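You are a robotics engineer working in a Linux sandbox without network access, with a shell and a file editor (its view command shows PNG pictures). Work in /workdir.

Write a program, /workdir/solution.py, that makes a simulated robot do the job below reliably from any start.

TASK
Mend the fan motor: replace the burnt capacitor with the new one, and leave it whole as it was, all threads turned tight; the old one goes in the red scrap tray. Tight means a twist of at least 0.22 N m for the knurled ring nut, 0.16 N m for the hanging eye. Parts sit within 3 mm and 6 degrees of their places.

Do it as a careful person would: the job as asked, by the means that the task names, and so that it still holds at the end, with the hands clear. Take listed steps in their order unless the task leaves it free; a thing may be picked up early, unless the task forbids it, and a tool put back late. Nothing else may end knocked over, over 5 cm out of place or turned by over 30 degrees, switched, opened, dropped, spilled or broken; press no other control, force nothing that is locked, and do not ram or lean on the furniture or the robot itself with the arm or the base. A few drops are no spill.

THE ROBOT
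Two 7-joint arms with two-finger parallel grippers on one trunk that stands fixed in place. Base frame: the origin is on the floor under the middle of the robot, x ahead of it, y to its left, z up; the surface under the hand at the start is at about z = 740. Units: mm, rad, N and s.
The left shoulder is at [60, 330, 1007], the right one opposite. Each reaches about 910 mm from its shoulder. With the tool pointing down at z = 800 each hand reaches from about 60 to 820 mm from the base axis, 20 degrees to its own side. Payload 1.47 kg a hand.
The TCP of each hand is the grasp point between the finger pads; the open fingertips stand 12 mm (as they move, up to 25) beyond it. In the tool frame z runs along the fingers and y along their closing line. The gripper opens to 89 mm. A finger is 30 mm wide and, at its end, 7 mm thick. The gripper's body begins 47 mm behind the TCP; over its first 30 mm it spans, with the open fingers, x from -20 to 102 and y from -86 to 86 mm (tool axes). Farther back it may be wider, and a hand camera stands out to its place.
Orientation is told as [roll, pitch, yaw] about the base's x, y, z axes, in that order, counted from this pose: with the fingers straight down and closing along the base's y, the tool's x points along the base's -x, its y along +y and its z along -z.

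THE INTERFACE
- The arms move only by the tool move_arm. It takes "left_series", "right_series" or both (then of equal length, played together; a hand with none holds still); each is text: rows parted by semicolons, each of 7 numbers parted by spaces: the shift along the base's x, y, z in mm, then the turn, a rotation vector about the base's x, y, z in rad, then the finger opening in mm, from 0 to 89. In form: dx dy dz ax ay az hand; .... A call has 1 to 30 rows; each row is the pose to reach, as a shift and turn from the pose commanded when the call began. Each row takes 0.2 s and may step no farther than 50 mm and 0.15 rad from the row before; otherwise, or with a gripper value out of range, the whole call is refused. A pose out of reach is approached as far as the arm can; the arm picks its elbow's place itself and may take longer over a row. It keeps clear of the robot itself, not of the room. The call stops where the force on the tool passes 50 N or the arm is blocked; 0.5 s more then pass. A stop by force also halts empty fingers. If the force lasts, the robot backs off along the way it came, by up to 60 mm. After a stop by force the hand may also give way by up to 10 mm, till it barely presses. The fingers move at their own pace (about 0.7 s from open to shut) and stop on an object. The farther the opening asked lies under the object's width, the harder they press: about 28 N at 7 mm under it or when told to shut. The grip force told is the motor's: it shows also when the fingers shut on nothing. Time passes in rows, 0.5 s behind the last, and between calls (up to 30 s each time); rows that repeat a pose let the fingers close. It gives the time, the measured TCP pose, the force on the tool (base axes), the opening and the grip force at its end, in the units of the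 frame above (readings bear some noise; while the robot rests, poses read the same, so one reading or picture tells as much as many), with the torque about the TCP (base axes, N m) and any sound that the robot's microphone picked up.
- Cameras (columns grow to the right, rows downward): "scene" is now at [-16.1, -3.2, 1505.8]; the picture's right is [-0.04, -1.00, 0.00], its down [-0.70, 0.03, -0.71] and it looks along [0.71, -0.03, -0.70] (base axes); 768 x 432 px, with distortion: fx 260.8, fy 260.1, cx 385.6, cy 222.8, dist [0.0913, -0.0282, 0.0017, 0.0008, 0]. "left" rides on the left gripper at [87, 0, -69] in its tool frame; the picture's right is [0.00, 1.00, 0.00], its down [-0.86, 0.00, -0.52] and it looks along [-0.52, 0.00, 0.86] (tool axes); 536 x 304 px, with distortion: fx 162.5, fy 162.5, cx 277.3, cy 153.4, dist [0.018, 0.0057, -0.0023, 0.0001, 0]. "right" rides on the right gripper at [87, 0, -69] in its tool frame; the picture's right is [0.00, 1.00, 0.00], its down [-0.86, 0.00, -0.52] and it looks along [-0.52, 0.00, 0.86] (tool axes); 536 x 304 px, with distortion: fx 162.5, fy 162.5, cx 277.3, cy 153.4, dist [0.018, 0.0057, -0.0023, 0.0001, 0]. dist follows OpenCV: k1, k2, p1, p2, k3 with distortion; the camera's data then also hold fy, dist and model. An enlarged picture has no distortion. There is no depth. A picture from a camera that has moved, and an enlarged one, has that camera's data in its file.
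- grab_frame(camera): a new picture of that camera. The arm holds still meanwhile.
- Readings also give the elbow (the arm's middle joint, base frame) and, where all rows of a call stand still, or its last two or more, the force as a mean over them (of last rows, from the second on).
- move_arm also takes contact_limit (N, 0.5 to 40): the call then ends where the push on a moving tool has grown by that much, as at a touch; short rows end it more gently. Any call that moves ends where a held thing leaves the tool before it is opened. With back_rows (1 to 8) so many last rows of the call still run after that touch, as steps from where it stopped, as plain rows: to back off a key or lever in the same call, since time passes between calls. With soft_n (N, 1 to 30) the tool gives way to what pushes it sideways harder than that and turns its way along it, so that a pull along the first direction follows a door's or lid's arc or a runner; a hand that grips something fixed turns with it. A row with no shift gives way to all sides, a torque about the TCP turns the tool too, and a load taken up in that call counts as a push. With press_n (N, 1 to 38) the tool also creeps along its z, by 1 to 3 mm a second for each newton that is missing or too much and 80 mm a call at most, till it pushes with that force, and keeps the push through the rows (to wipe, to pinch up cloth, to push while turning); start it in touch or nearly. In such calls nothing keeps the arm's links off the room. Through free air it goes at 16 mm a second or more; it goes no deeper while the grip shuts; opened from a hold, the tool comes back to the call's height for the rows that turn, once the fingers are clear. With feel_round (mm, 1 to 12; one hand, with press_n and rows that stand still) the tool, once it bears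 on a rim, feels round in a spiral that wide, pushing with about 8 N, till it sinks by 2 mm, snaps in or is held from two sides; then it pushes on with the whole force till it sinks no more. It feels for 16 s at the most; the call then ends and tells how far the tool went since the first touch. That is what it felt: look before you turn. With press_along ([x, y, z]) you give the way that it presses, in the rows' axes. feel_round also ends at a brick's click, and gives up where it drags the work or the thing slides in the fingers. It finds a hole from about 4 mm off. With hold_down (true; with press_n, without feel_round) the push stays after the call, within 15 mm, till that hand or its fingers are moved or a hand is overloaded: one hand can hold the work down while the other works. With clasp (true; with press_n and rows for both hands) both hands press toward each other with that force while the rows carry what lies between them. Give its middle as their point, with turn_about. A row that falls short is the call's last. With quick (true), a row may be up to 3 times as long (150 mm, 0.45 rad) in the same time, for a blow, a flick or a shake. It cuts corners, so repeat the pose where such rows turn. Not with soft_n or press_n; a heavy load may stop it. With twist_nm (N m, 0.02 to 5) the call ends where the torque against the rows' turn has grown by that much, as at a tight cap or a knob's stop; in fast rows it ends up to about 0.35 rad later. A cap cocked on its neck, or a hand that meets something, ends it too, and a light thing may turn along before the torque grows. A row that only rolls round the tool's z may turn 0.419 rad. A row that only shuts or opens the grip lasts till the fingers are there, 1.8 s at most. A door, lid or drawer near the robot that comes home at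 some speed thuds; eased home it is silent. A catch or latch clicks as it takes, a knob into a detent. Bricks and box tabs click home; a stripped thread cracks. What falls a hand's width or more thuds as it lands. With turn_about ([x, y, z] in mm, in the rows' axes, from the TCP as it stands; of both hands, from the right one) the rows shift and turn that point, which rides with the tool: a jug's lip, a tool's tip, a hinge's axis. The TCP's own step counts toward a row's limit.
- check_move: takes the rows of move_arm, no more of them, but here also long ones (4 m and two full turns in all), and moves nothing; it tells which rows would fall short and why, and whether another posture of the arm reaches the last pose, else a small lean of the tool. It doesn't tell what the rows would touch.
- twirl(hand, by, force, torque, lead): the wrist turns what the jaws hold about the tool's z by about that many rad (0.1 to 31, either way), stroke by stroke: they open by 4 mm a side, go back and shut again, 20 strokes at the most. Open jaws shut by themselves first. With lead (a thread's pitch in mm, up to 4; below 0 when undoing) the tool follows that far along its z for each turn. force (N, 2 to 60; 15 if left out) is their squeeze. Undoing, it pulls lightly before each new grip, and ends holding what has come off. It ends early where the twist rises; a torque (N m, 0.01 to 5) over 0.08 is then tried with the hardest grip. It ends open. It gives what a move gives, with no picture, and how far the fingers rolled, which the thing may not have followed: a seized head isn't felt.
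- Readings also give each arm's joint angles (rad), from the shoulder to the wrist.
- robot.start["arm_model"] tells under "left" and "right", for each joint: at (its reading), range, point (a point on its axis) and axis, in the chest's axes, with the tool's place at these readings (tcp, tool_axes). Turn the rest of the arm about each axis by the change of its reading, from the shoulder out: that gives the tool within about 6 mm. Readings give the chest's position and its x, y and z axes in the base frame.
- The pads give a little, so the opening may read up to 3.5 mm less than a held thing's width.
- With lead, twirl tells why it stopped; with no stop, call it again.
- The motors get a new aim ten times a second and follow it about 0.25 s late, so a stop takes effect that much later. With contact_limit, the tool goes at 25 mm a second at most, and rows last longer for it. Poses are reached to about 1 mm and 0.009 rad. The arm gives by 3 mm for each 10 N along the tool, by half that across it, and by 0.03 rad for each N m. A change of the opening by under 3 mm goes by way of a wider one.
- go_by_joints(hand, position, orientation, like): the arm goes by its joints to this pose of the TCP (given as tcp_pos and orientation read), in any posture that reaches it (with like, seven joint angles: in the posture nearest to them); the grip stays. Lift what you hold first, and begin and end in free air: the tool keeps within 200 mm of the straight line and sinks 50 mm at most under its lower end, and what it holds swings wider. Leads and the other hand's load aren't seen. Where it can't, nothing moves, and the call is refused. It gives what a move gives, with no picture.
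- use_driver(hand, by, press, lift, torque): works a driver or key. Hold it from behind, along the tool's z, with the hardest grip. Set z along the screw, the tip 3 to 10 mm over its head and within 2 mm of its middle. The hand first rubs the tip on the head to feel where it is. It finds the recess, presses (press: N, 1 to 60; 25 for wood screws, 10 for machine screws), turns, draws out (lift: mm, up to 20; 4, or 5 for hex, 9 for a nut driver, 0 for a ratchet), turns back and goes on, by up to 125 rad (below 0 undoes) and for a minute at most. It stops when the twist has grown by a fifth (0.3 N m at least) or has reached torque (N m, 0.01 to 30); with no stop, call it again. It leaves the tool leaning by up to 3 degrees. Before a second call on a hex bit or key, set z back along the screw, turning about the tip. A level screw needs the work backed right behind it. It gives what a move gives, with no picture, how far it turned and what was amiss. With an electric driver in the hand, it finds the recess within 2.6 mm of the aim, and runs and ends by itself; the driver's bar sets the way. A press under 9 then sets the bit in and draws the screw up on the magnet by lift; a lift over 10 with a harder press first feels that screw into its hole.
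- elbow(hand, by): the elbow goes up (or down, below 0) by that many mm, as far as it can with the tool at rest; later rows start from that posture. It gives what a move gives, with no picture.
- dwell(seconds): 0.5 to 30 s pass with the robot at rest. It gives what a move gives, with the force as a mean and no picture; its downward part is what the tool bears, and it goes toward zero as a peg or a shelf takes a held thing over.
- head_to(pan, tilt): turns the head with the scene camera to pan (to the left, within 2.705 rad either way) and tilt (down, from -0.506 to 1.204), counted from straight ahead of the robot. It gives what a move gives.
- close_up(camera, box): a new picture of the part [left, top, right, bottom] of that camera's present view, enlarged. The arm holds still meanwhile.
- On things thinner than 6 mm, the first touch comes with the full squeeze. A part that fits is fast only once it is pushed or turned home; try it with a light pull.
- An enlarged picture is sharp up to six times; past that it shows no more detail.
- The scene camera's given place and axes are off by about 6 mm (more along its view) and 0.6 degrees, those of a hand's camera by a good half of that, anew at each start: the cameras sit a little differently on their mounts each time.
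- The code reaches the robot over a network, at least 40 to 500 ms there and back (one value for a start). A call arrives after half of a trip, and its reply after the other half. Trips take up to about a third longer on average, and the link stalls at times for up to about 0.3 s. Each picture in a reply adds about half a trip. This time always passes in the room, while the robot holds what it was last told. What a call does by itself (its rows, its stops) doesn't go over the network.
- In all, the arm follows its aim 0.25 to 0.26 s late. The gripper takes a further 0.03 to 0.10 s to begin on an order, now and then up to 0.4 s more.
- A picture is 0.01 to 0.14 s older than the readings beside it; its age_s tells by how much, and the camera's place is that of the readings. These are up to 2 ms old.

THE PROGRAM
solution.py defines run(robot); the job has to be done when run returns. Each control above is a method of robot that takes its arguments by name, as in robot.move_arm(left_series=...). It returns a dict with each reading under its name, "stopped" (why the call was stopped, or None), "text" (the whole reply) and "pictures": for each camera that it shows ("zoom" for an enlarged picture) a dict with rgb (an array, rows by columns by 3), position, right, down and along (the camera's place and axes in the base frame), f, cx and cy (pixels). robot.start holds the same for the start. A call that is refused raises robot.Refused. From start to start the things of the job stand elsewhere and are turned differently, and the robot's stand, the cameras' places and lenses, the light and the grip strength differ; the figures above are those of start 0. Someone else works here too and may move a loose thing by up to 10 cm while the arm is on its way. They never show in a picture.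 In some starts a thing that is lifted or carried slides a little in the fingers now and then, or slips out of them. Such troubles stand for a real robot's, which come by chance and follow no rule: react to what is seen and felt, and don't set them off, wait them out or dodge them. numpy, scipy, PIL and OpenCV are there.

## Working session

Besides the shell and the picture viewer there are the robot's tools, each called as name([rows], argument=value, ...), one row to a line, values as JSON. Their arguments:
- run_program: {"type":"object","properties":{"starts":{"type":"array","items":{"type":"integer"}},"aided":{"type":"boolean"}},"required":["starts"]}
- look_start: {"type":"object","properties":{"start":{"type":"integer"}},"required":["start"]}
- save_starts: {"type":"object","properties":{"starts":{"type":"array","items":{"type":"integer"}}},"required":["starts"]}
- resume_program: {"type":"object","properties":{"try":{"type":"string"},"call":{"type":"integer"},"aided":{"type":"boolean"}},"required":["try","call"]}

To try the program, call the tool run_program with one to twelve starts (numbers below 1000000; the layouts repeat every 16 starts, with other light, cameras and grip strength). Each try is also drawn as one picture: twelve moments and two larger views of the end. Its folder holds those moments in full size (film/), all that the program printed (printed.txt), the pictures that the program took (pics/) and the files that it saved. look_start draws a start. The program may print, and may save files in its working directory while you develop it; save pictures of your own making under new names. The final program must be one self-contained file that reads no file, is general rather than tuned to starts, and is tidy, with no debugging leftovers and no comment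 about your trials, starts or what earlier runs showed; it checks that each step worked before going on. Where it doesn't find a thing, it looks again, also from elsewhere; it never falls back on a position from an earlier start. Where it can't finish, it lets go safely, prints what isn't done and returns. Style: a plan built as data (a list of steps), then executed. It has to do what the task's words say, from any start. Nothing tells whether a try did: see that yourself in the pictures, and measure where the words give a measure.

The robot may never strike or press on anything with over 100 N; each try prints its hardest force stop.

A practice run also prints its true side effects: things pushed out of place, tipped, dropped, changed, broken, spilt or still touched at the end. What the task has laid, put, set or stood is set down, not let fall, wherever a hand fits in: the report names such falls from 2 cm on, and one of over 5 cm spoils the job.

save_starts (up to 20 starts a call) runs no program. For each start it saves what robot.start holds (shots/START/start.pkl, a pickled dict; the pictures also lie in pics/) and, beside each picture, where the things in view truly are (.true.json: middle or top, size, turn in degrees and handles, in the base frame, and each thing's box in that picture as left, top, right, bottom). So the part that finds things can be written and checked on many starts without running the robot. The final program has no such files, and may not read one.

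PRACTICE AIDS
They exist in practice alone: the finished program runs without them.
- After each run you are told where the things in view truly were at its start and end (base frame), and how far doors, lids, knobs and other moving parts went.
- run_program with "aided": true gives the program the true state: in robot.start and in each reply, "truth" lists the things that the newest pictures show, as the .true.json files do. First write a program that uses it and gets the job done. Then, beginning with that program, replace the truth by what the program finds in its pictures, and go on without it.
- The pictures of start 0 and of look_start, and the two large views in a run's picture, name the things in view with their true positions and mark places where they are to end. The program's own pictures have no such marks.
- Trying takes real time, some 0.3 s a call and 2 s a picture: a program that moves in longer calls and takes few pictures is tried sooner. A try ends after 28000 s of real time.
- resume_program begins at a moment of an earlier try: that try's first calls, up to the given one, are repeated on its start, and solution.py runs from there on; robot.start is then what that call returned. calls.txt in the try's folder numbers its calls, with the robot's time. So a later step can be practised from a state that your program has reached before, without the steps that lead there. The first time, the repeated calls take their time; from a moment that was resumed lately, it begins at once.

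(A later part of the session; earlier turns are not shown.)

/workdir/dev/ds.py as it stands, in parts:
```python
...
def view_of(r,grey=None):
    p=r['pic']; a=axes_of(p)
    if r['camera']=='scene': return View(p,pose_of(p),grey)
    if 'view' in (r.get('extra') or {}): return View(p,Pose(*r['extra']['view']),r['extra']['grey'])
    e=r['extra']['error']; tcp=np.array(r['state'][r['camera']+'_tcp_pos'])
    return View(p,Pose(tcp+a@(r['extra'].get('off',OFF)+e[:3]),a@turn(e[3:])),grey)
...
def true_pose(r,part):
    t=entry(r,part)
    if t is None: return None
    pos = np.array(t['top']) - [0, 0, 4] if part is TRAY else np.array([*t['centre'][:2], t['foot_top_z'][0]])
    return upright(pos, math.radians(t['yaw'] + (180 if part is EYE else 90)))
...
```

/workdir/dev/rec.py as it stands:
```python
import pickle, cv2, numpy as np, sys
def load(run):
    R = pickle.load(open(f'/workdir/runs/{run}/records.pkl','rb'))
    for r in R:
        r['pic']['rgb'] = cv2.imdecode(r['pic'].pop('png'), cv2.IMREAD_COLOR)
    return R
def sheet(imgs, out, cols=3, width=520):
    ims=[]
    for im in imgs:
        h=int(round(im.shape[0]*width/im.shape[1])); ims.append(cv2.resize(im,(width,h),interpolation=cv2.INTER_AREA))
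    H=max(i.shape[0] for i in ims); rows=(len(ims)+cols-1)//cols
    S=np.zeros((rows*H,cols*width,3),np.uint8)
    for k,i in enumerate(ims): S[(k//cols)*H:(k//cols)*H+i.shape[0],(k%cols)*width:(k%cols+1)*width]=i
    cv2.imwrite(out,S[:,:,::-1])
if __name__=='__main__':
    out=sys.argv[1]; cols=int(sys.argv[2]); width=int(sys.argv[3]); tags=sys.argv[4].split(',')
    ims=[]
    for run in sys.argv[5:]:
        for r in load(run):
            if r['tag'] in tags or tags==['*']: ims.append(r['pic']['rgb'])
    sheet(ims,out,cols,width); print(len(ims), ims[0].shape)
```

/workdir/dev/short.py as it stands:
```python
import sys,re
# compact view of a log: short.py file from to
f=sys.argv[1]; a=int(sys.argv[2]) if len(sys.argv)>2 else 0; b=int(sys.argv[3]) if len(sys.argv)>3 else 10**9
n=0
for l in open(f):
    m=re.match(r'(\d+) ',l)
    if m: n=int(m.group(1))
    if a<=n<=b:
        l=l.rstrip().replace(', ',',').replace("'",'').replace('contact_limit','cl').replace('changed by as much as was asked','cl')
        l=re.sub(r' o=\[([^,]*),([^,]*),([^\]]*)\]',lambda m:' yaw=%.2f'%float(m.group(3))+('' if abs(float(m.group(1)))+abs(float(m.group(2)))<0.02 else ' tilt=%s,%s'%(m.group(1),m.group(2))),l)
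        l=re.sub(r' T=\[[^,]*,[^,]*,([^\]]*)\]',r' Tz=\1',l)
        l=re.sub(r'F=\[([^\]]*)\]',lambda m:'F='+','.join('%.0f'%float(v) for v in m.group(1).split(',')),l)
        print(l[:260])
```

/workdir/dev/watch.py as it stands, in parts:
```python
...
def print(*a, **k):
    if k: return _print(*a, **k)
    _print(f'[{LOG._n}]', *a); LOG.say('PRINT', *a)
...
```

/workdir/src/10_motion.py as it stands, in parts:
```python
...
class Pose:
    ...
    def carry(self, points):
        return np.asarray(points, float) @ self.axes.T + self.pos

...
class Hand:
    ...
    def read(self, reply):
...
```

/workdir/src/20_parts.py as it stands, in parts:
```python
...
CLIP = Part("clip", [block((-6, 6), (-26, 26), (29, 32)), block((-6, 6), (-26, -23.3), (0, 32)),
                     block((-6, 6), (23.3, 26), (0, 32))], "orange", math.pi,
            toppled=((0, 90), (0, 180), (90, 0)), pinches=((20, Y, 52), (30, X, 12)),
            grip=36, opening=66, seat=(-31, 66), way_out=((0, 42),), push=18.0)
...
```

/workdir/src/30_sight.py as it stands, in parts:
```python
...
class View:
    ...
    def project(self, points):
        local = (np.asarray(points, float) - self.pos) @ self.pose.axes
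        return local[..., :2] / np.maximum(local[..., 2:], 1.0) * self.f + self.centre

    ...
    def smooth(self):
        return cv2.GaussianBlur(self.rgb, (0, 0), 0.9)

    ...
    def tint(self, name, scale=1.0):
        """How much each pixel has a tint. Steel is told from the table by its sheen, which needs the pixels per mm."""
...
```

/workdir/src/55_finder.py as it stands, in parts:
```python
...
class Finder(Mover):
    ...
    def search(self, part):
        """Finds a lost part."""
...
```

```bash
cd /workdir; echo ---36; grep -h '^   #' runs/022_start36/log.txt | sed -n '/mount clip/,$p' | head -12 | cut -c1-190; echo ---43; grep -h '^   #' runs/022_start43/log.txt | sed -n '/mount clip/,$p' | head -8 | cut -c1-190; echo ---38;  grep -h '^   #' runs/022_start38/log.txt | sed -n '/mount new/,$p' | cut -c1-190 | head -50
```

```text
---36
   # ===== mount clip
   # FIT clip 2 views [403.5, 135.5, 740.0] tilt 0 levels [740.0] score 0.74 o 0.85 f 0.28 BAD ERR [-0.5, 0.5, 0.0] yaw 0 true tilt 0 at [404.0, 135.0, 756.0] cpu 4.2
   # FIT clip 2 views [403.8, 135.3, 740.0] tilt 0 levels [740.0] score 0.67 o 0.83 f 0.28 BAD ERR [-0.2, 0.3, 0.0] yaw 0 true tilt 0 at [404.0, 135.0, 756.0] cpu 4.6
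   # SIGHT clip [] ilt 0 at [404.0, 135.0, 756.0]
   # SIGHT clip [[411.0, 133.0, 756.0]] ilt 0 at [404.0, 135.0, 756.0]
   # FIT clip 2 views [404.0, 135.4, 740.0] tilt 0 levels [740.0] score 1.13 o 0.75 f 0.55 GOOD ERR [0.0, 0.4, 0.0] yaw 1 true tilt 0 at [404.0, 135.0, 756.0] cpu 4.3
   # FIT clip 2 views [403.7, 135.4, 740.0] tilt 0 levels [740.0] score 0.63 o 0.83 f 0.26 BAD ERR [-0.3, 0.4, 0.0] yaw 1 true tilt 0 at [404.0, 135.0, 756.0] cpu 3.7
   # FIT clip 2 views [403.8, 135.3, 740.0] tilt 0 levels [740.0] score 0.51 o 0.81 f 0.24 BAD ERR [-0.2, 0.3, 0.0] yaw 0 true tilt 0 at [404.0, 135.0, 756.0] cpu 4.1
   # SIGHT clip [] ilt 0 at [404.0, 135.0, 756.0]
   # SIGHT clip [[411.0, 133.0, 756.0]] ilt 0 at [404.0, 135.0, 756.0]
   # FIT clip 2 views [403.6, 135.4, 740.0] tilt 0 levels [740.0] score 1.12 o 0.77 f 0.52 GOOD ERR [-0.4, 0.4, 0.0] yaw 1 true tilt 0 at [404.0, 135.0, 756.0] cpu 4.4
   # FIT clip 2 views [403.7, 135.2, 740.0] tilt 0 levels [740.0] score 0.69 o 0.82 f 0.29 BAD ERR [-0.3, 0.2, 0.0] yaw 0 true tilt 0 at [404.0, 135.0, 756.0] cpu 4.0
---43
   # ===== mount clip
   # FIT clip 2 views [546.2, 40.5, 740.3] tilt 0 levels [740.0] score 0.64 o 0.75 f 0.34 BAD ERR [0.2, 0.5, 0.3] yaw -1 true tilt 0 at [546.0, 40.0, 756.0] cpu 3.9
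   # FIT clip 2 views [546.2, 40.7, 740.3] tilt 0 levels [740.0] score 0.52 o 0.74 f 0.30 BAD ERR [0.2, 0.7, 0.3] yaw -1 true tilt 0 at [546.0, 40.0, 756.0] cpu 3.8
   # SIGHT clip [[542.0, 39.0, 756.0]] tilt 0 at [546.0, 40.0, 756.0]
   # FIT clip 2 views [546.3, 40.1, 740.3] tilt 0 levels [740.0] score 0.66 o 0.75 f 0.35 GOOD ERR [0.3, 0.1, 0.3] yaw -1 true tilt 0 at [546.0, 40.0, 756.0] cpu 4.4
   # FIT clip 2 views [546.4, 40.1, 740.3] tilt 0 levels [740.0] score 0.56 o 0.75 f 0.32 BAD ERR [0.4, 0.1, 0.3] yaw -0 true tilt 0 at [546.0, 40.0, 756.0] cpu 4.2
   # FIT clip 2 views [546.3, 40.4, 740.3] tilt 0 levels [740.0] score 0.63 o 0.78 f 0.31 BAD ERR [0.3, 0.4, 0.3] yaw -0 true tilt 0 at [546.0, 40.0, 756.0] cpu 3.8
   # SIGHT clip [[542.0, 37.0, 756.0]] tilt 0 at [546.0, 40.0, 756.0]
---38
   # ===== mount new capacitor
   # FIT new capacitor 2 views [450.8, 196.1, 740.2] tilt 0 levels [740.0] score 1.18 o 0.55 f 0.62 GOOD ERR [-0.2, 0.1, 0.2] yaw -1 true tilt 0 at [451.0, 196.0, 754.0] cpu 4.3
   # PICK new capacitor left tool [0.0, 0.0, 34.3] lean 0.00 width 38 tipping 0.00
   # SET new capacitor [372.0, 232.0, 740.2] yaw -1.48
   # FIT new capacitor 2 views [371.4, 231.4, 740.2] tilt 0 levels [740.0] score 2.56 o 0.66 f 0.91 GOOD ERR [-0.6, 0.4, 0.2] yaw -0 true tilt 0 at [372.0, 231.0, 754.0] cpu 4.6
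   # PICK new capacitor left tool [0.0, 0.0, 35.0] lean 0.00 width 38 tipping 0.00
   # OFFERED new capacitor [-0.2, 0.5, -0.1]
   # TOP new capacitor -0.1 snapped True
   # ===== mount clip
   # FIT clip 2 views [486.4, 88.1, 740.2] tilt 0 levels [740.0] score 0.87 o 0.86 f 0.33 BAD ERR [0.4, 0.1, 0.2] yaw 0 true tilt 0 at [486.0, 88.0, 756.0] cpu 3.9
   # FIT clip 2 views [486.6, 88.5, 740.2] tilt 0 levels [740.0] score 0.90 o 0.86 f 0.34 BAD ERR [0.6, 0.5, 0.2] yaw -0 true tilt 0 at [486.0, 88.0, 756.0] cpu 4.4
   # SIGHT clip [] tilt 0 at [486.0, 88.0, 756.0]
   # SIGHT clip [[505.0, 99.0, 756.0]] tilt 0 at [486.0, 88.0, 756.0]
   # FIT clip 2 views [486.5, 88.5, 740.2] tilt 0 levels [740.0] score 1.41 o 0.80 f 0.60 GOOD ERR [0.5, 0.5, 0.2] yaw -0 true tilt 0 at [486.0, 88.0, 756.0] cpu 4.3
   # FIT clip 2 views [486.6, 88.4, 740.2] tilt 0 levels [740.0] score 1.66 o 0.80 f 0.73 GOOD ERR [0.6, 0.4, 0.2] yaw -0 true tilt 0 at [486.0, 88.0, 756.0] cpu 4.5
   # FIT clip 2 views [486.4, 88.3, 740.2] tilt 0 levels [740.0] score 0.87 o 0.85 f 0.34 BAD ERR [0.4, 0.3, 0.2] yaw -0 true tilt 0 at [486.0, 88.0, 756.0] cpu 4.5
   # FIT clip 2 views [486.5, 88.0, 740.2] tilt 0 levels [740.0] score 0.78 o 0.83 f 0.32 BAD ERR [0.5, 0.0, 0.2] yaw -0 true tilt 0 at [486.0, 88.0, 756.0] cpu 3.7
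   # SIGHT clip [] tilt 0 at [486.0, 88.0, 756.0]
   # SIGHT clip [[505.0, 98.0, 756.0]] tilt 0 at [486.0, 88.0, 756.0]
   # FIT clip 2 views [486.4, 88.2, 740.2] tilt 0 levels [740.0] score 1.56 o 0.84 f 0.62 GOOD ERR [0.4, 0.2, 0.2] yaw -0 true tilt 0 at [486.0, 88.0, 756.0] cpu 4.4
   # FIT clip 2 views [486.7, 88.5, 740.2] tilt 0 levels [740.0] score 1.69 o 0.82 f 0.72 GOOD ERR [0.7, 0.5, 0.2] yaw -0 true tilt 0 at [486.0, 88.0, 756.0] cpu 5.2
   # FIT clip 2 views [485.9, 88.6, 740.2] tilt 0 levels [740.0] score 0.82 o 0.83 f 0.34 BAD ERR [-0.1, 0.6, 0.2] yaw 0 true tilt 0 at [486.0, 88.0, 756.0] cpu 3.7
   # FIT clip 2 views [486.3, 88.2, 740.2] tilt 0 levels [740.0] score 0.86 o 0.85 f 0.33 BAD ERR [0.3, 0.2, 0.2] yaw -0 true tilt 0 at [486.0, 88.0, 756.0] cpu 4.2
   # SIGHT clip [] tilt 0 at [486.0, 88.0, 756.0]
   # SIGHT clip [[505.0, 99.0, 756.0]] tilt 0 at [486.0, 88.0, 756.0]
   # FIT clip 2 views [486.4, 88.3, 740.2] tilt 0 levels [740.0] score 1.36 o 0.79 f 0.60 GOOD ERR [0.4, 0.3, 0.2] yaw -0 true tilt 0 at [486.0, 88.0, 756.0] cpu 4.0
   # FIT clip 2 views [486.6, 88.7, 740.2] tilt 0 levels [740.0] score 1.63 o 0.77 f 0.74 GOOD ERR [0.6, 0.7, 0.2] yaw -0 true tilt 0 at [486.0, 88.0, 756.0] cpu 4.1
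   # FIT clip 2 views [485.8, 89.0, 740.2] tilt 0 levels [740.0] score 0.82 o 0.85 f 0.33 BAD ERR [-0.2, 1.0, 0.2] yaw 0 true tilt 0 at [486.0, 88.0, 756.0] cpu 4.1
   # FIT clip 2 views [486.1, 88.0, 740.2] tilt 0 levels [740.0] score 0.89 o 0.86 f 0.33 BAD ERR [0.1, 0.0, 0.2] yaw 0 true tilt 0 at [486.0, 88.0, 756.0] cpu 3.5
   # SIGHT clip [] tilt 0 at [486.0, 88.0, 756.0]
   # SIGHT clip [[505.0, 99.0, 756.0]] tilt 0 at [486.0, 88.0, 756.0]
   # FIT clip 2 views [486.3, 88.2, 740.2] tilt 0 levels [740.0] score 1.33 o 0.78 f 0.60 GOOD ERR [0.3, 0.2, 0.2] yaw -0 true tilt 0 at [486.0, 88.0, 756.0] cpu 3.5
   # FIT clip 2 views [486.5, 88.3, 740.2] tilt 0 levels [740.0] score 1.64 o 0.78 f 0.74 GOOD ERR [0.5, 0.3, 0.2] yaw -0 true tilt 0 at [486.0, 88.0, 756.0] cpu 4.5
   # FIT clip 2 views [486.1, 88.1, 740.2] tilt 0 levels [740.0] score 0.92 o 0.87 f 0.33 BAD ERR [0.1, 0.1, 0.2] yaw -0 true tilt 0 at [486.0, 88.0, 756.0] cpu 3.7
   # FIT clip 2 views [485.7, 88.1, 740.2] tilt 0 levels [740.0] score 0.88 o 0.86 f 0.34 BAD ERR [-0.3, 0.1, 0.2] yaw -0 true tilt 0 at [486.0, 88.0, 756.0] cpu 4.2
   # SIGHT clip [] tilt 0 at [486.0, 88.0, 756.0]
   # SIGHT clip [[505.0, 99.0, 756.0]] tilt 0 at [486.0, 88.0, 756.0]
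   # FIT clip 2 views [486.4, 88.1, 740.2] tilt 0 levels [740.0] score 1.32 o 0.78 f 0.59 GOOD ERR [0.4, 0.1, 0.2] yaw -0 true tilt 0 at [486.0, 88.0, 756.0] cpu 3.8
   # FIT clip 2 views [486.5, 88.0, 740.2] tilt 0 levels [740.0] score 1.73 o 0.80 f 0.75 GOOD ERR [0.5, 0.0, 0.2] yaw 0 true tilt 0 at [486.0, 88.0, 756.0] cpu 4.4
   # FIT clip 2 views [485.9, 88.4, 740.2] tilt 0 levels [740.0] score 1.03 o 0.92 f 0.34 BAD ERR [-0.1, 0.4, 0.2] yaw 0 true tilt 0 at [486.0, 88.0, 756.0] cpu 4.2
   # FIT clip 2 views [486.3, 88.1, 740.2] tilt 0 levels [740.0] score 0.81 o 0.82 f 0.34 BAD ERR [0.3, 0.1, 0.2] yaw -0 true tilt 0 at [486.0, 88.0, 756.0] cpu 4.0
   # SIGHT clip [] tilt 0 at [486.0, 88.0, 756.0]
   # SIGHT clip [[505.0, 99.0, 756.0]] tilt 0 at [486.0, 88.0, 756.0]
   # FIT clip 2 views [486.3, 88.2, 740.2] tilt 0 levels [740.0] score 1.19 o 0.80 f 0.51 GOOD ERR [0.3, 0.2, 0.2] yaw -0 true tilt 0 at [486.0, 88.0, 756.0] cpu 4.4
   # FIT clip 2 views [486.6, 88.5, 740.2] tilt 0 levels [740.0] score 1.63 o 0.81 f 0.69 GOOD ERR [0.6, 0.5, 0.2] yaw -0 true tilt 0 at [486.0, 88.0, 756.0] cpu 4.7
   # FIT clip 2 views [486.2, 88.4, 740.2] tilt 0 levels [740.0] score 1.59 o 0.90 f 0.62 GOOD ERR [0.2, 0.4, 0.2] yaw 0 true tilt 0 at [486.0, 88.0, 756.0] cpu 4.0
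   # PICK clip left tool [0.0, 0.0, 36.0] lean 0.00 width 52 tipping 0.00
   # OFFERED clip [0.4, 0.5, -0.2]
   # TOP clip -0.9 snapped True
   # ===== mount canopy
```

```bash
cd /workdir; echo ---32; python3 dev/short.py runs/022_start32/log.txt 208 230 | cut -c1-220 | head -50
```

```text
---32
208 t=361.1 l [7: -0.291 0.156 -35 -0.002 -0.003 0.0056 54]{cl: 8} p=[665.8,148.0,841.7] yaw=-0.00 F=0,-1,0 Tz=0.02 op=54.3 j7=-2.61
209 t=361.9 l [1: 2.41 1.17 -0.235 0.0024 -0 -0.0003 54] p=[668.9,149.9,841.9] yaw=-0.01 F=0,-0,0 Tz=-0.02 op=54.3 j7=-2.61
210 t=363.6 l [1: 0 0 0 0 0 0 0] p=[668.8,150.1,841.9] yaw=-0.01 F=0,0,1 Tz=-0.02 op=38.1 j7=-2.61
211 t=365.6 l [6: 0 0 9 0 0 0 0] p=[669.1,148.9,849.7] yaw=-0.01 F=-1,-1,0 Tz=0.01 op=38.1 j7=-2.62  [heard: pop]
212 t=366.5 l [2: -0.303 0.621 16.2 0 0 0 0] p=[668.3,149.0,867.4] yaw=-0.00 F=-1,-0,-1 Tz=0.04 op=38.1 j7=-2.62
   # SET burnt capacitor [468.0,104.0,740.4] yaw 0.52
213 t=367.7 l [2: 0 0 85.4 0 0 0 0] p=[668.3,148.3,953.3] yaw=-0.01 F=-0,-0,0 Tz=0.0 op=38.1 j7=-2.66
214 t=370.1 l [6: -200 -44.2 -152 -0.0005 0.002 0.526 0] p=[470.4,107.1,799.9] yaw=0.52 F=1,0,0 Tz=0.0 op=0.0 j7=-1.90 STOP row 6 the held thing left the tool; the commande [heard: thud]
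   # PRINT Trouble: the burnt capacitor slipped out of the fingers.
215 t=371.4 l [1: 0 0 35.3 0 0 0 89] p=[471.9,107.8,832.9] yaw=0.52 F=1,0,0 Tz=-0.03 op=89.1 j7=-1.97
216 t=374.4 l [12: 6.15 -15.6 23.6 -0.0043 0.0057 1.6 89] p=[477.5,91.0,859.6] yaw=2.12 F=-0,-0,0 Tz=-0.02 op=89.1 j7=-0.41
217 close_up  {camera: left,box: [218,118,329,181]}
218 t=377.7 l [12: -22.2 8.9 -3.09 0.0038 -0.0033 -1.6 89] p=[454.5,100.5,854.7] yaw=0.53 F=-1,-0,-0 Tz=-0.03 op=89.1 j7=-2.00
219 close_up  {camera: left,box: [215,118,332,184]}
   # FIT burnt capacitor 2 views [500.8,173.0,740.4] tilt 0 levels [740.0] score -0.61 o 0.11 f 0.00 BAD  cpu 5.3
220 t=384.3 l [2: 5.46 1.98 79 -0.0036 0.0002 0 89] p=[459.1,102.9,935.2] yaw=0.53 F=0,1,-0 Tz=0.03 op=89.1 j7=-2.10
221 close_up  {camera: left,box: [0,0,536,304]}
   # Traceback (most recent call last):
  File "solution.py",line 1605,in run
    _run(LOG)
    ~~~~^^^^^
  File "solution.py",line 1509,in run
    if not carry_out(job,action,*arguments):
           ~~~~~~~~~^^^^^^^^^^^^^^^^^^^^^^^^^
  File "solution.py",line 1555,in carry_out
    return _carry(job,getattr(Job,action.__name__),*arguments)
  File "solution.py",line 1497,in carry_out
    action(job,*arguments)
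    ~~~~~~^^^^^^^^^^^^^^^^^
  File "solution.py",line 1358,in scrap
    self.search(OLD)
    ~~~~~~~~~~~^^^^^
  File "solution.py",line 1081,in search
    for sighting in bench.sightings(view,part):
                    ~~~~~~~~~~~~~~~^^^^^^^^^^^^
  File "solution.py",line 1522,in call
    r = fn(self,*a,**k)
  File "solution.py",line 818,in sightings
    place = np.average(points[near],axis=0,weights=areas[near])
    raise ZeroDivisionError(
        "Weights sum to zero,cant be normalized")
ZeroDivisionError: Weights sum to zero,cant be normalized

    raise ZeroDivisionError(
        "Weights sum to zero,cant be normalized")
ZeroDivisionError: Weights sum to zero,cant be normalized
```

```bash
cd /workdir; python3 - <<'EOF'
exec(open('/workdir/dev/ds.py').read())
ims=[]
for run,cnt in (('022_start36',3),('022_start43',2),('022_start38',3)):
    R=load(run); n=0
    for i,r in enumerate(R):
        e=r.get('extra') or {}
        if e.get('part')=='clip' and n<cnt:
            n+=1
            if n==2 and cnt==3: continue
            for q in R[i-1:i+1]:
                v=view_of(q); t=v.tint('orange'); im=np.uint8(v.rgb)[40:270,130:410]
                px=np.int32(v.project(true_pose(q,CLIP).carry([[0,0,32],[0,12,32],[0,-12,32]])))
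                c=v.smooth[px[:,1],px[:,0]].mean(0); l=np.log((c+4)/(v.grey+4))
                print(run,q['n'],c.round(),v.grey,'r %.2f b %.2f v %.2f'%(l[0]-l[1],l[2]-l[1],l.max()))
                ims.append(np.vstack([im,np.uint8(np.dstack([t]*3)*255)[40:270,130:410]]))
sheet(ims,'/tmp/a.png',6,280)
EOF
```

```text
022_start36 256 [255. 162. 103.] [159. 159. 142.] r 0.44 b -0.33 v 0.46
022_start36 258 [249. 150.  90.] [159. 159. 142.] r 0.50 b -0.38 v 0.44
022_start36 268 [252. 139.  64.] [159. 159. 142.] r 0.59 b -0.64 v 0.45
022_start36 270 [255. 149.  82.] [159. 159. 142.] r 0.53 b -0.47 v 0.46
022_start43 261 [184. 121.  92.] [107. 111. 104.] r 0.45 b -0.20 v 0.53
022_start43 263 [164.  96.  56.] [107. 111. 104.] r 0.56 b -0.44 v 0.42
022_start43 265 [197. 131. 101.] [107. 111. 104.] r 0.43 b -0.19 v 0.59
022_start43 267 [187. 111.  68.] [107. 111. 104.] r 0.55 b -0.40 v 0.54
022_start38 248 [234. 144.  92.] [132. 133. 121.] r 0.48 b -0.34 v 0.56
022_start38 250 [214. 126.  74.] [132. 133. 121.] r 0.52 b -0.42 v 0.47
022_start38 260 [211. 121.  65.] [132. 133. 121.] r 0.55 b -0.50 v 0.46
022_start38 262 [229. 130.  68.] [132. 133. 121.] r 0.56 b -0.53 v 0.54
```

View /tmp/a.png

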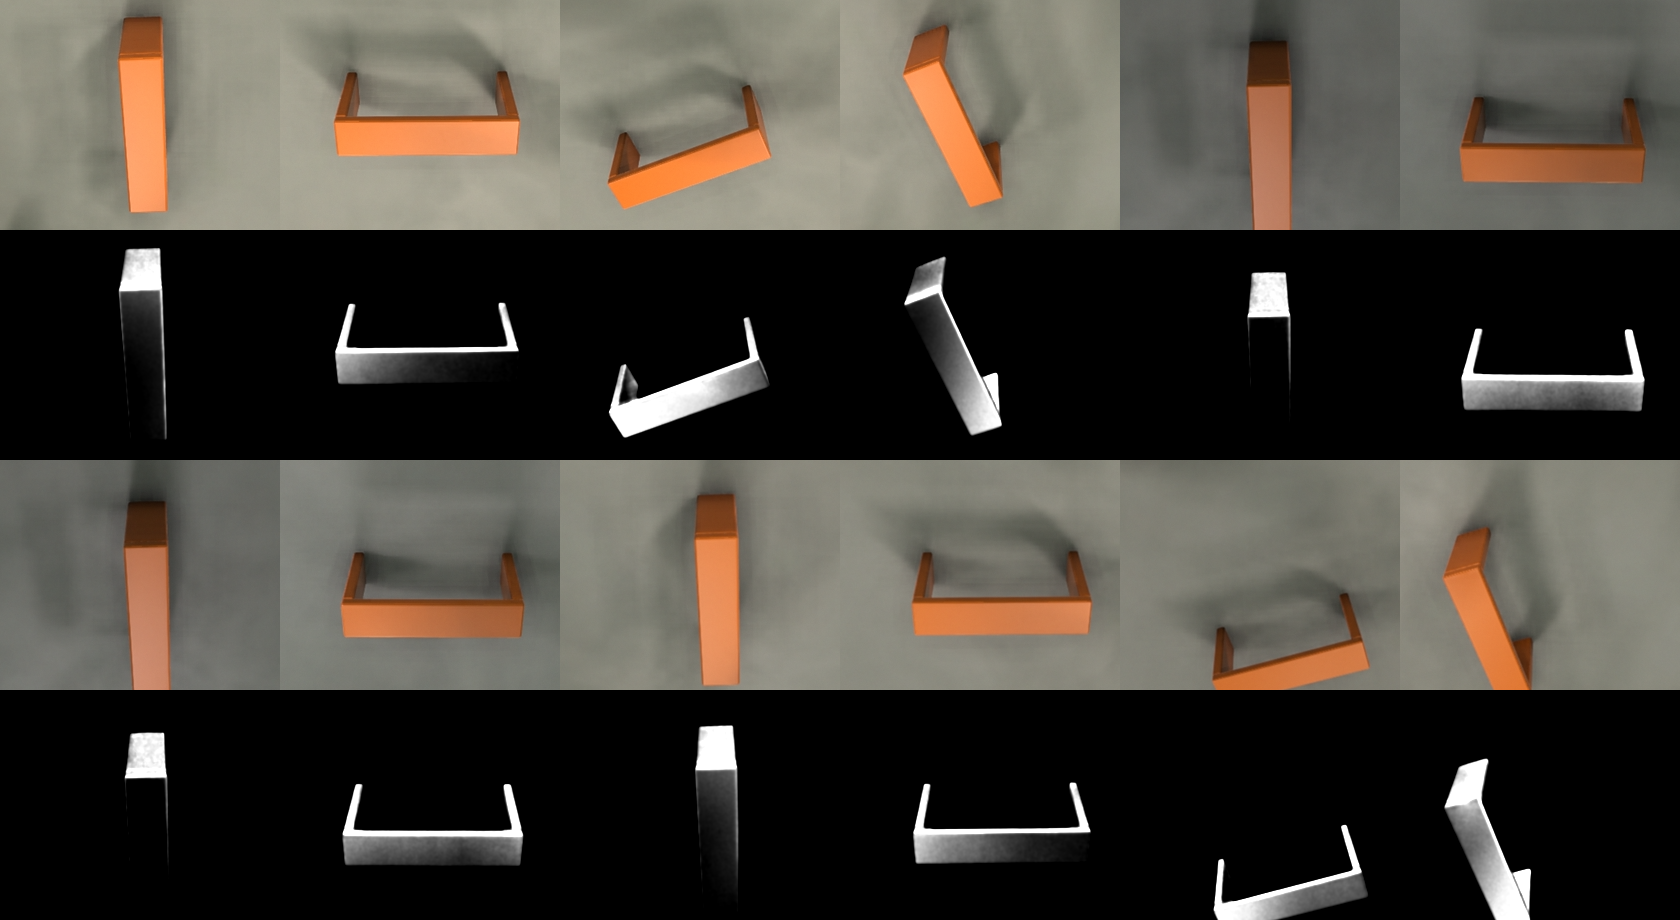

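```bash
cd /workdir; echo ---39; python3 dev/short.py runs/022_start39/log.txt 440 475 | cut -c1-200 | grep -v close_up
```

```text
---39
440 t=953.4 l [12: 0.0784 -2.13 -0.309 0.0013 -0.0029 -1.6 89] p=[406.0,263.8,845.7] yaw=1.97 F=-1,-0,1 Tz=0.0 op=88.7 j7=-0.95
   # FIT hanging eye 2 views [404.4,265.2,740.2] tilt 0 levels [740.0] score 0.77 o 0.61 f 0.75 GOOD ERR [0.4,0.2,-0.3] yaw 0 true tilt 0 at [404.0,265.0,766.0] cpu 5.5
   # PICK hanging eye left tool [0.0,0.0,46.0] lean 0.00 width 8 tipping 0.00
442 t=961.4 l [1: -1.62 1.44 -12.4 0.0055 0.0023 0.0021 55] p=[404.6,265.3,833.7] yaw=1.98 F=0,1,0 Tz=-0.03 op=54.8 j7=-0.94
443 t=964.3 l [10: -0.216 -0.0551 -47.5 -0.0049 0.0012 -0.0009 55]{cl: 8} p=[403.9,265.1,785.6] yaw=1.98 F=-1,0,-0 Tz=0.03 op=54.8 j7=-0.96
444 t=965.9 l [1: 0 0 0 0 0 0 0] p=[403.8,265.1,785.8] yaw=1.98 F=-1,1,0 Tz=0.01 op=8.4 j7=-0.96
445 t=967.4 l [3: 0 0 22 0 0 0 0] p=[404.3,265.3,807.6] yaw=1.98 F=0,0,-1 Tz=0.0 op=8.4 j7=-0.95
446 t=971.7 l [17: 161 -54 166 -0.0027 -0.0009 2.26 0] p=[565.2,210.8,973.2] yaw=-2.05 F=-0,0,-1 Tz=0.01 op=8.4 j7=1.31
447 t=973.5 l [4: 34.6 -11 0.602 -0.0059 0.0014 0.482 0] p=[600.1,200.2,974.9] yaw=-1.57 F=-0,0,-1 Tz=-0.02 op=8.4 j7=1.78
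448 t=974.8 l [2: -0.266 -0.387 -9.1 -0.001 0.004 -0.0033 0]{cl: 8} p=[600.1,200.2,964.7] yaw=-1.57 F=-1,0,-0 Tz=-0.01 op=8.4 j7=1.78
449 t=975.9 l [1: -0.213 -0.31 0.881 -0.0008 0.0024 -0.0027 0] p=[600.3,199.0,966.4] yaw=-1.57 F=1,1,-1 Tz=-0.03 op=8.4 j7=1.77
450 t=977.0 l [1: -0.373 0.65 -0.479 0.0008 -0.0032 0.0038 0] p=[598.6,200.3,965.5] yaw=-1.57 F=-0,0,-2 Tz=0.03 op=8.4 j7=1.78
451 t=978.2 l [1: 0.987 -0.39 0.241 -0 0.0024 -0.0019 0] p=[600.2,199.9,966.0] yaw=-1.57 F=1,0,-1 Tz=0.01 op=8.4 j7=1.78
452 t=980.9 l [11: -0 -0 -25.7 0 0 0 0]{cl: 4.0} p=[600.1,198.7,948.8] yaw=-1.57 F=-1,-1,0 Tz=0.03 op=8.4 j7=1.78 STOP row 9 cl; the c
453 t=983.8 l [10: 0 0 0 0 0 0 0]{press_n: 5.0,soft_n: 3} p=[600.1,198.7,948.8] yaw=-1.57 F=-2,-0,5 Tz=0.01 op=8.4 j7=1.78
454 t=989.1 l [3: 0 0 0 0 0 0 0]{press_n: 8,feel_round: 5} p=[600.0,198.7,948.7] yaw=-1.57 F=1,0,0 Tz=-0.01 op=8.4 j7=1.77 STOP row 3 it sank and bears again,or is held from t [the left tool went sinc
455 t=991.2 l [2: -0.668 1.21 17.1 0 0 0 0] p=[599.1,200.1,964.9] yaw=-1.57 F=-0,-0,-1 Tz=-0.01 op=8.4 j7=1.77
   # PRINT Trouble: the hanging eye does not go into its place.
456 t=992.7 l [3: 0 0 6 0 0 0 0]{cl: 6} p=[599.1,200.3,970.9] yaw=-1.57 F=-1,0,0 Tz=0.02 op=8.4 j7=1.78
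   # SET hanging eye [404.0,264.0,740.2] yaw -1.57
457 t=993.8 l [1: 0 0 3.04 0 0 0 0] p=[599.0,200.0,973.6] yaw=-1.57 F=-0,0,-1 Tz=0.0 op=8.4 j7=1.78
458 t=995.7 l [1: -34 11.4 0.0916 -0.0006 0.0043 -0 0] p=[565.5,210.9,975.5] yaw=-1.57 F=0,-1,-1 Tz=-0.02 op=8.4 j7=1.78
459 t=997.9 l [6: -161 53 -165 0.003 0.011 -0.001 0] p=[403.6,264.4,810.8] yaw=-1.57 F=1,-0,-1 Tz=-0.01 op=8.4 j7=1.76
460 t=1000.9 l [15: -0 -0 -37 0 0 0 0]{cl: 4.0} p=[404.2,264.5,789.5] yaw=-1.57 F=-0,-0,1 Tz=-0.02 op=8.4 j7=1.75 STOP row 11 cl; the
461 t=1002.2 l [1: 0 0 0 0 0 0 20] p=[404.2,264.5,789.5] yaw=-1.57 F=1,-0,0 Tz=0.0 op=19.5 j7=1.75
462 t=1003.9 l [3: 0 0 45 0 0 0 20] p=[403.8,264.5,834.6] yaw=-1.57 F=-0,0,0 Tz=0.04 op=20.2 j7=1.77
463 t=1007.4 l [12: 2.41 0.518 10.2 0.0009 -0.007 -1.54 89] p=[406.0,264.1,844.5] yaw=-3.12 F=-0,1,0 Tz=0.02 op=89.1 j7=0.27
465 t=1011.4 l [12: -1.5 -1.59 0.291 0.0055 0.0024 -1.6 89] p=[405.2,262.9,844.3] yaw=1.56 F=-0,-0,-1 Tz=-0.03 op=89.1 j7=-1.27
   # FIT hanging eye 2 views [403.8,265.4,740.2] tilt 0 levels [740.0] score 0.90 o 0.70 f 0.77 GOOD ERR [-0.2,-0.6,-0.3] yaw -0 true tilt 0 at [404.0,266.0,766.0] cpu 5.5
   # PICK hanging eye left tool [0.0,0.0,46.0] lean 0.00 width 8 tipping 0.00
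467 t=1019.3 l [1: -1.42 2.52 -11 -0.002 0.005 0.0032 55] p=[403.1,266.1,833.9] yaw=1.57 F=1,-0,-0 Tz=-0.02 op=54.9 j7=-1.28
468 t=1022.3 l [10: 0.679 -0.676 -47.7 -0.002 -0.004 -0.0088 55]{cl: 8} p=[404.1,265.0,786.7] yaw=1.56 F=0,1,1 Tz=0.0 op=54.9 j7=-1.37
469 t=1023.8 l [1: 0 0 0 0 0 0 0] p=[404.2,265.0,785.8] yaw=1.56 F=-0,-1,-0 Tz=0.04 op=8.4 j7=-1.37
470 t=1025.4 l [3: 0 0 22 0 0 0 0] p=[404.2,265.1,808.4] yaw=1.56 F=-0,1,-1 Tz=0.01 op=8.4 j7=-1.32
471 t=1029.4 l [19: 161 -53.4 165 0.0072 -0 2.6 0] p=[521.5,225.3,928.3] yaw=-2.83 F=-0,0,-0 Tz=0.03 op=0.3 j7=0.52 STOP row 16 the held thing left the tool; the command [heard: thud]
   # PRINT Trouble: the hanging eye slipped out of the fingers.
472 t=1033.1 l [14: 0.797 -2.49 10.7 -0.154 -0.294 -1.59 89] p=[521.3,223.4,938.5] yaw=1.85 tilt=-0.005,0.297 F=-0,1,0 Tz=0.03 op=88.8 j7=-1.37
474 t=1037.7 l [15: 2.2 2.93 0.467 -0.0063 -0.0004 1.61 89] p=[523.7,226.4,939.1] yaw=-2.82 tilt=0.003,0.305 F=-1,1,0 Tz=-0.04 op=88.8 j7=0.80
   # FIT hanging eye 2 views [482.7,235.7,740.2] tilt 0 levels [740.0,753.0,802.0,860.0] score 0.50 o 0.61 f 0.72 GOOD ERR [-1.3,-0.3,-0.3] yaw -2 true tilt 0 at [484.0,236.0,766.0] cpu 6.5
```

```bash
cd /workdir; echo ---44; python3 dev/short.py runs/022_start44/log.txt 456 470 | cut -c1-200 | grep -v close_up; echo ---47;  python3 dev/short.py runs/022_start47/log.txt 470 545 | cut -c1-170 | grep -v close_up | awk 'NR<32 || NR%4==0 || /#/'
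```

```text
---44
456 t=896.3 l [10: 0.483 -0.481 -47.7 0.0007 -0.0019 -0.0068 55]{cl: 8} p=[518.4,152.3,786.0] yaw=1.90 F=-0,0,-0 Tz=0.02 op=54.3 j7=-0.80
457 t=897.2 l [1: -0.573 0.576 0.163 -0.0007 -0.0028 0.0018 55] p=[518.7,153.2,786.3] yaw=1.90 F=-0,1,-0 Tz=0.01 op=54.3 j7=-0.81
458 t=898.1 l [1: -0.813 -0.144 -0.0775 -0.0007 -0.0028 0.0018 55] p=[517.4,153.0,786.1] yaw=1.90 F=1,-0,-0 Tz=0.0 op=54.7 j7=-0.80
459 t=899.6 l [1: 0 0 0 0 0 0 0] p=[517.4,153.0,786.2] yaw=1.90 F=0,0,0 Tz=0.02 op=8.3 j7=-0.80
460 t=900.9 l [3: 0 0 22 0 0 0 0] p=[516.7,153.5,808.2] yaw=1.90 F=-0,0,-1 Tz=0.0 op=8.3 j7=-0.81
461 t=902.8 l [6: 50.4 -0.978 72.7 -0.0025 0.0027 0.772 0] p=[566.5,152.7,879.3] yaw=2.68 F=0,0,-0 Tz=0.03 op=8.3 j7=-0.11
462 t=905.8 l [11: 96.9 -2.04 94.9 0.0055 0.0018 1.47 0] p=[664.6,151.0,976.1] yaw=-2.14 F=-0,0,-0 Tz=0.01 op=8.3 j7=1.25
463 t=907.5 l [5: 35.4 -1.06 -1.9 -0.0031 -0.0033 0.562 0] p=[699.8,149.9,974.0] yaw=-1.58 F=0,-0,0 Tz=0.0 op=8.3 j7=1.77
464 t=908.6 l [2: 0.222 0.044 -7.8 0.004 -0.002 0.0025 0]{cl: 8} p=[699.9,148.7,966.0] yaw=-1.57 F=-0,-1,-2 Tz=0.01 op=8.3 j7=1.78
465 t=909.5 l [1: 0.0975 0.995 0.161 0.0024 0.0056 -0.0036 0] p=[700.1,149.9,966.2] yaw=-1.58 F=-1,-0,-1 Tz=-0.02 op=8.3 j7=1.77
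466 t=912.0 l [11: -0 -0 -25.5 0 0 0 0]{cl: 4.0} p=[700.2,147.8,950.4] yaw=-1.58 F=-1,-2,-2 Tz=-0.02 op=8.3 j7=1.77 STOP row 9 cl; the c
467 t=914.7 l [10: 0 0 0 0 0 0 0]{press_n: 5.0,soft_n: 3} p=[700.2,147.9,950.4] yaw=-1.58 F=-2,-2,6 Tz=-0.03 op=8.3 j7=1.77
468 t=918.4 l [3: 0 0 0 0 0 0 0]{press_n: 8,feel_round: 5} p=[700.0,147.9,950.3] yaw=-1.57 F=1,-1,-0 Tz=-0.01 op=8.3 j7=1.77 STOP row 3 it sank and bears again,or is held from t [the left tool went si
469 t=919.5 l [2: -0.53 2 15.9 0 0 0 0] p=[698.4,150.5,963.2] yaw=-1.57 F=1,0,-2 Tz=0.0 op=8.3 j7=1.78
   # PRINT Trouble: the hanging eye does not go into its place.
470 t=920.8 l [3: 0 0 6 0 0 0 0]{cl: 6} p=[699.0,150.3,973.2] yaw=-1.57 F=0,0,-0 Tz=0.0 op=8.3 j7=1.78
   # SET hanging eye [516.0,152.0,740.2] yaw -1.57
---47
470 t=969.3 l [1: 0 0 0 0 0 0 52] p=[650.6,149.9,902.8] yaw=-0.27 F=-1,-0,-0 Tz=-0.01 op=51.9 j7=-2.55
471 t=972.7 l [13: 0 0 0 0 0 5.24 52] p=[650.5,150.0,902.6] yaw=-1.31 F=0,-0,0 Tz=0.03 op=51.9 j7=2.50
472 t=973.5 l [1: -0.153 -0.341 2.25 0.0009 -0.0097 -0.0025 52] p=[650.4,149.9,904.9] yaw=-1.31 F=-0,0,-0 Tz=0.01 op=51.9 j7=2.50
473 t=974.7 l [1: 0 0 0 0 0 0 0] p=[650.1,149.8,904.9] yaw=-1.31 F=-1,1,0 Tz=0.01 op=36.0 j7=2.50
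474 t=978.9 l [18: 0 0 0 0 0 -5.25 0]{press_n: 4,soft_n: 2,twist_nm: 0.1} p=[650.2,149.7,903.5] yaw=-0.28 F=-1,1,3 Tz=0.02 op=36.0 j7=-2.56
475 t=980.0 l [1: 0 0 0 0 0 0 52] p=[650.2,149.9,901.3] yaw=-0.28 F=-0,0,-0 Tz=0.01 op=52.3 j7=-2.56
476 t=983.2 l [13: 0 0 0 0 0 5.24 52] p=[650.5,149.9,901.3] yaw=-1.32 F=0,-0,-1 Tz=0.01 op=52.3 j7=2.49
477 t=984.0 l [1: -0.153 -0.261 3.29 -0.0008 -0.0035 -0.0042 52] p=[649.7,149.0,904.8] yaw=-1.33 F=-0,-0,-0 Tz=0.02 op=52.3 j7=2.49
478 t=984.8 l [1: 0.487 0.459 0.489 -0.0008 0.0031 0.0038 52] p=[650.0,149.4,904.7] yaw=-1.33 F=0,-0,1 Tz=-0.01 op=52.3 j7=2.49
479 t=985.9 l [1: 0 0 0 0 0 0 0] p=[649.9,150.4,904.5] yaw=-1.32 F=-1,1,-0 Tz=-0.02 op=36.0 j7=2.49
480 t=990.2 l [18: 0 0 0 0 0 -5.24 0]{press_n: 4,soft_n: 2,twist_nm: 0.1} p=[649.4,149.9,903.4] yaw=-0.29 F=0,0,3 Tz=0.04 op=36.0 j7=-2.56
481 t=991.2 l [1: 0 0 0 0 0 0 52] p=[649.6,150.2,901.2] yaw=-0.29 F=0,0,0 Tz=0.01 op=52.2 j7=-2.56
482 t=994.4 l [13: 0 0 0 0 0 5.24 52] p=[650.4,151.3,901.0] yaw=-1.33 F=0,0,-0 Tz=0.02 op=52.2 j7=2.49
483 t=995.2 l [1: -0.0727 -1.38 3.53 -0.0012 -0.0019 -0.005 52] p=[650.1,149.1,904.9] yaw=-1.34 F=0,-0,-0 Tz=0.02 op=52.2 j7=2.48
484 t=996.4 l [1: 0 0 0 0 0 0 0] p=[650.3,149.1,904.8] yaw=-1.34 F=-0,-0,0 Tz=-0.04 op=35.9 j7=2.48
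485 t=1000.7 l [18: 0 0 0 0 0 -5.23 0]{press_n: 4,soft_n: 2,twist_nm: 0.1} p=[650.4,149.9,903.5] yaw=-0.29 F=2,-0,2 Tz=0.02 op=35.9 j7=-2.56
486 t=1001.7 l [1: 0 0 0 0 0 0 52] p=[650.2,150.4,900.5] yaw=-0.29 F=1,1,0 Tz=-0.04 op=52.1 j7=-2.56
487 t=1005.0 l [13: 0 0 0 0 0 5.24 52] p=[650.5,150.5,901.3] yaw=-1.33 F=0,0,0 Tz=0.0 op=52.1 j7=2.49
488 t=1005.8 l [1: -0.153 -0.741 3.29 -0.0016 -0.0004 -0.0034 52] p=[650.2,149.1,904.7] yaw=-1.34 F=1,-0,-0 Tz=-0.01 op=52.1 j7=2.48
489 t=1007.0 l [1: 0 0 0 0 0 0 0] p=[650.1,149.5,904.8] yaw=-1.34 F=0,0,0 Tz=-0.02 op=35.8 j7=2.48
490 t=1008.9 l [18: 0 0 0 0 0 -5.23 0]{press_n: 4,soft_n: 2,twist_nm: 0.1} p=[649.4,149.7,904.2] yaw=-2.78 F=0,0,1 Tz=0.01 op=34.7 j7=1.13 STOP row 7 the torque grew by t
491 t=1009.9 l [1: 0 0 0 0 0 0 52] p=[649.3,149.7,904.1] yaw=-2.79 F=0,-0,-1 Tz=0.04 op=52.0 j7=1.13
492 t=1011.2 l [3: 1.01 -0.126 33.4 -0.0012 -0.0026 -0 52] p=[650.6,149.5,938.2] yaw=-2.79 F=-0,-1,-0 Tz=0.01 op=52.3 j7=1.10
493 t=1012.2 l [1: 0 0 0 0 0 0 22] p=[650.9,149.4,938.1] yaw=-2.79 F=-1,-0,-0 Tz=-0.01 op=22.3 j7=1.10
494 t=1015.3 l [13: -0 -0 -31 0 0 0 22]{cl: 4.0} p=[650.7,149.5,915.2] yaw=-2.79 F=-1,-0,0 Tz=0.01 op=22.1 j7=1.12 STOP row 12 cl; the
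495 t=1017.1 l [6: 0 0 0 0 0 0 22]{press_n: 4.0} p=[650.7,149.3,915.2] yaw=-2.79 F=-1,1,3 Tz=0.04 op=22.1 j7=1.12
496 t=1018.1 l [2: 0 0 20 0 0 0 22] p=[650.3,149.2,933.1] yaw=-2.79 F=-0,1,0 Tz=0.01 op=22.4 j7=1.11
   # TOP ring nut -0.3 snapped False
497 t=1019.5 l [1: 0 0 20.5 0 0 0 52] p=[650.6,149.8,953.5] yaw=-2.79 F=0,-0,0 Tz=-0.04 op=52.5 j7=1.09
498 t=1022.1 l [10: -0.291 -0.226 -0.0091 -0.0011 -0.0018 1.32 52] p=[650.8,149.1,952.9] yaw=-1.46 F=-1,-0,-0 Tz=0.0 op=52.5 j7=2.35
499 t=1023.5 l [4: -0.491 0.474 -19.2 -0.0018 -0.0022 -0.0008 52]{cl: 8} p=[650.3,149.6,934.3] yaw=-1.46 F=0,-0,0 Tz=0.0 op=52.5 j7=2.36
500 t=1025.3 l [6: 0.0091 -0.0259 -29.4 -0.0018 -0.0022 0.0022 52]{cl: 8} p=[649.5,149.1,904.5] yaw=-1.46 F=-0,-0,0 Tz=0.0 op=52.5 j7=2.38
504 t=1030.5 l [4: 0 0 0 0 0 -0.05 0] p=[650.2,150.0,905.0] yaw=-1.56 F=-0,0,1 Tz=0.09 op=36.0 j7=2.29
508 t=1036.2 l [4: 0 0 0 0 0 -0.05 0] p=[650.2,150.3,904.8] yaw=-1.75 F=1,-0,0 Tz=0.27 op=36.0 j7=2.11
512 t=1041.9 l [4: 0 0 0 0 0 -0.05 0] p=[650.3,150.3,904.8] yaw=-1.96 F=1,-1,0 Tz=-0.01 op=35.3 j7=1.92
516 t=1047.8 l [4: 0 0 0 0 0 -0.05 0] p=[650.6,150.9,904.8] yaw=-2.15 F=0,1,-0 Tz=0.31 op=35.3 j7=1.74
520 t=1053.5 l [4: 0 0 0 0 0 -0.05 0] p=[650.2,149.9,904.5] yaw=-2.36 F=-1,1,2 Tz=0.22 op=35.9 j7=1.54
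524 t=1059.3 l [4: 0 0 0 0 0 -0.05 0] p=[650.4,150.0,904.5] yaw=-2.56 F=-2,1,2 Tz=0.01 op=35.4 j7=1.35
528 t=1064.6 l [3: 0 0 25 0 0 0 52] p=[650.2,150.8,930.3] yaw=-2.66 F=1,-1,0 Tz=0.0 op=52.4 j7=1.24
   # PRINT Trouble: the ring nut is not tight.
531 t=1069.5 l [4: 0.509 1.67 -17.7 -0.0015 -0.0024 0.0042 52]{cl: 8} p=[650.0,150.2,933.2] yaw=-1.34 F=-1,-1,0 Tz=-0.03 op=52.4 j7=2.47
535 t=1074.7 l [1: 0 0 0 0 0 0 52] p=[650.1,149.6,903.4] yaw=-1.37 F=0,0,-1 Tz=0.0 op=52.1 j7=2.46
539 t=1081.8 l [6: 0 0 0 0 0 0 22]{press_n: 4.0} p=[650.3,149.6,915.3] yaw=-1.37 F=-1,1,3 Tz=0.01 op=22.3 j7=2.46
   # TOP ring nut -0.2 snapped False
542 t=1084.6 l [1: 0.109 -0.226 -0.509 -0.002 -0.0004 -0.0048 52] p=[650.0,149.8,953.8] yaw=-1.37 F=0,0,0 Tz=0.0 op=51.8 j7=2.44
```

```bash
cd /workdir; python3 - <<'EOF'
import re,glob
for f in sorted(glob.glob('runs/022_*/log.txt')+glob.glob('runs/019_*/log.txt')):
    out=[];cur=[]
    for l in open(f):
        if '0 0 0 0 0 -0.05 0]' in l:
            cur.append(re.search(r'T=\[[^,]*,[^,]*, ([^\]]*)\]',l).group(1).replace('0.','.')+('*' if float(re.search(r'op=([\d.]+)',l).group(1))%36>35.0 and float(re.search(r'op=([\d.]+)',l).group(1))<35.55 else ''))
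        elif cur: out.append(' '.join(cur)); cur=[]
    print(f[5:-8]); [print('    ',o) for o in out]
EOF
for k in 33 37 38 39 40 42 44 45 47; do echo -n "$k: "; grep -h "OFFERED hanging" runs/022_start$k/log.txt | tr '\n' ' '; echo; done; for k in 2 3 9 14; do grep -h "OFFERED hanging" runs/019_start$k/log.txt; done
```

```text
019_start14
     .12 .01 .24 .2 .24 .22 .14 .15 .12 .0* .24 .23 .47 .41*
     .21 .17 .26 .28 .27
019_start2
     .05 .16 .14 .2 .31 .19 .19 .12* .08* .0* -.02 .27 .23 .17 .52* .4*
     .23 .21 .3
019_start3
     .27 .49 .22* .36
     .22 .22 .27 .28
019_start9
     -.01 .08 .25 .15 .24 .26 .19 .04* .08* -.07* .08 .25 .34 .38* .45*
     .23 .22 .25 .29
022_start32
022_start33
     .05 .13 .16 .15 .18 .2 .1 .12 .16 .06 .01* .02 .41 .32 .38
     .18 .22 .27 .28
022_start36
022_start37
     .07 -.01 .15 .07 .22 .18 .24 .1 .1 .04* .28 .25 .37 .46*
     .2 .21 .24 .29
022_start38
     .24 .08 .17 -.1* -.14* .14 .22 .32* .45*
     .2 .21 .23 .29
022_start39
     .0 .07 .13 .13 .21 .1 .11 -.04 .0* -.07 .28 .35 .38
     .17 .2 .25 .31
022_start40
     .17* .11* .23* .23* .25* .29 .2 .2 .09 .06 -.05* .08 .36 .2 .52*
     .17 .22 .24 .2 .18 .29 .81
022_start42
     .16 .18 .03 .16 -.13 .05 .2 .35 .28 .41*
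     .19 .19 .24 .26 .31
022_start43
022_start44
     .19 .31 .3 .36 .36*
     .2 .23 .2 .21 .28 .26
022_start45
     .18 .16 .24 .35 .38 .24 .18 .18 .1 -.01 .05* .05 .27 .44 .4*
     .14 .18 .26 .25 .26
022_start47
     .0 .09 .03 .11 .18 .27 .13 .09* .06* -.01* .1 .29 .23 .31* .34 .27 .3 .22 .11 .15 .08 .01* .07 .26
     .19 .22 .27 .41 .33*
     .22 .21 .24 .28
33:    # OFFERED hanging eye [0.2, 0.0, 5.3] 
37:    # OFFERED hanging eye [-0.0, 0.7, 5.3] 
38:    # OFFERED hanging eye [-0.1, 1.1, 5.5] 
39:    # OFFERED hanging eye [0.3, 0.1, 5.4] 
40:    # OFFERED hanging eye [-0.2, 0.3, 5.1] 
42:    # OFFERED hanging eye [0.1, 0.9, 7.1] 
44:    # OFFERED hanging eye [0.1, 0.3, 5.3] 
45:    # OFFERED hanging eye [0.1, -0.2, 5.4] 
47:    # OFFERED hanging eye [-0.4, 0.3, 5.0] 
   # OFFERED hanging eye [-0.1, 0.8, 5.2]
   # OFFERED hanging eye [0.4, -0.2, 5.6]
   # OFFERED hanging eye [-0.1, -0.1, 5.2]
   # OFFERED hanging eye [-0.0, 0.2, 5.2]
```

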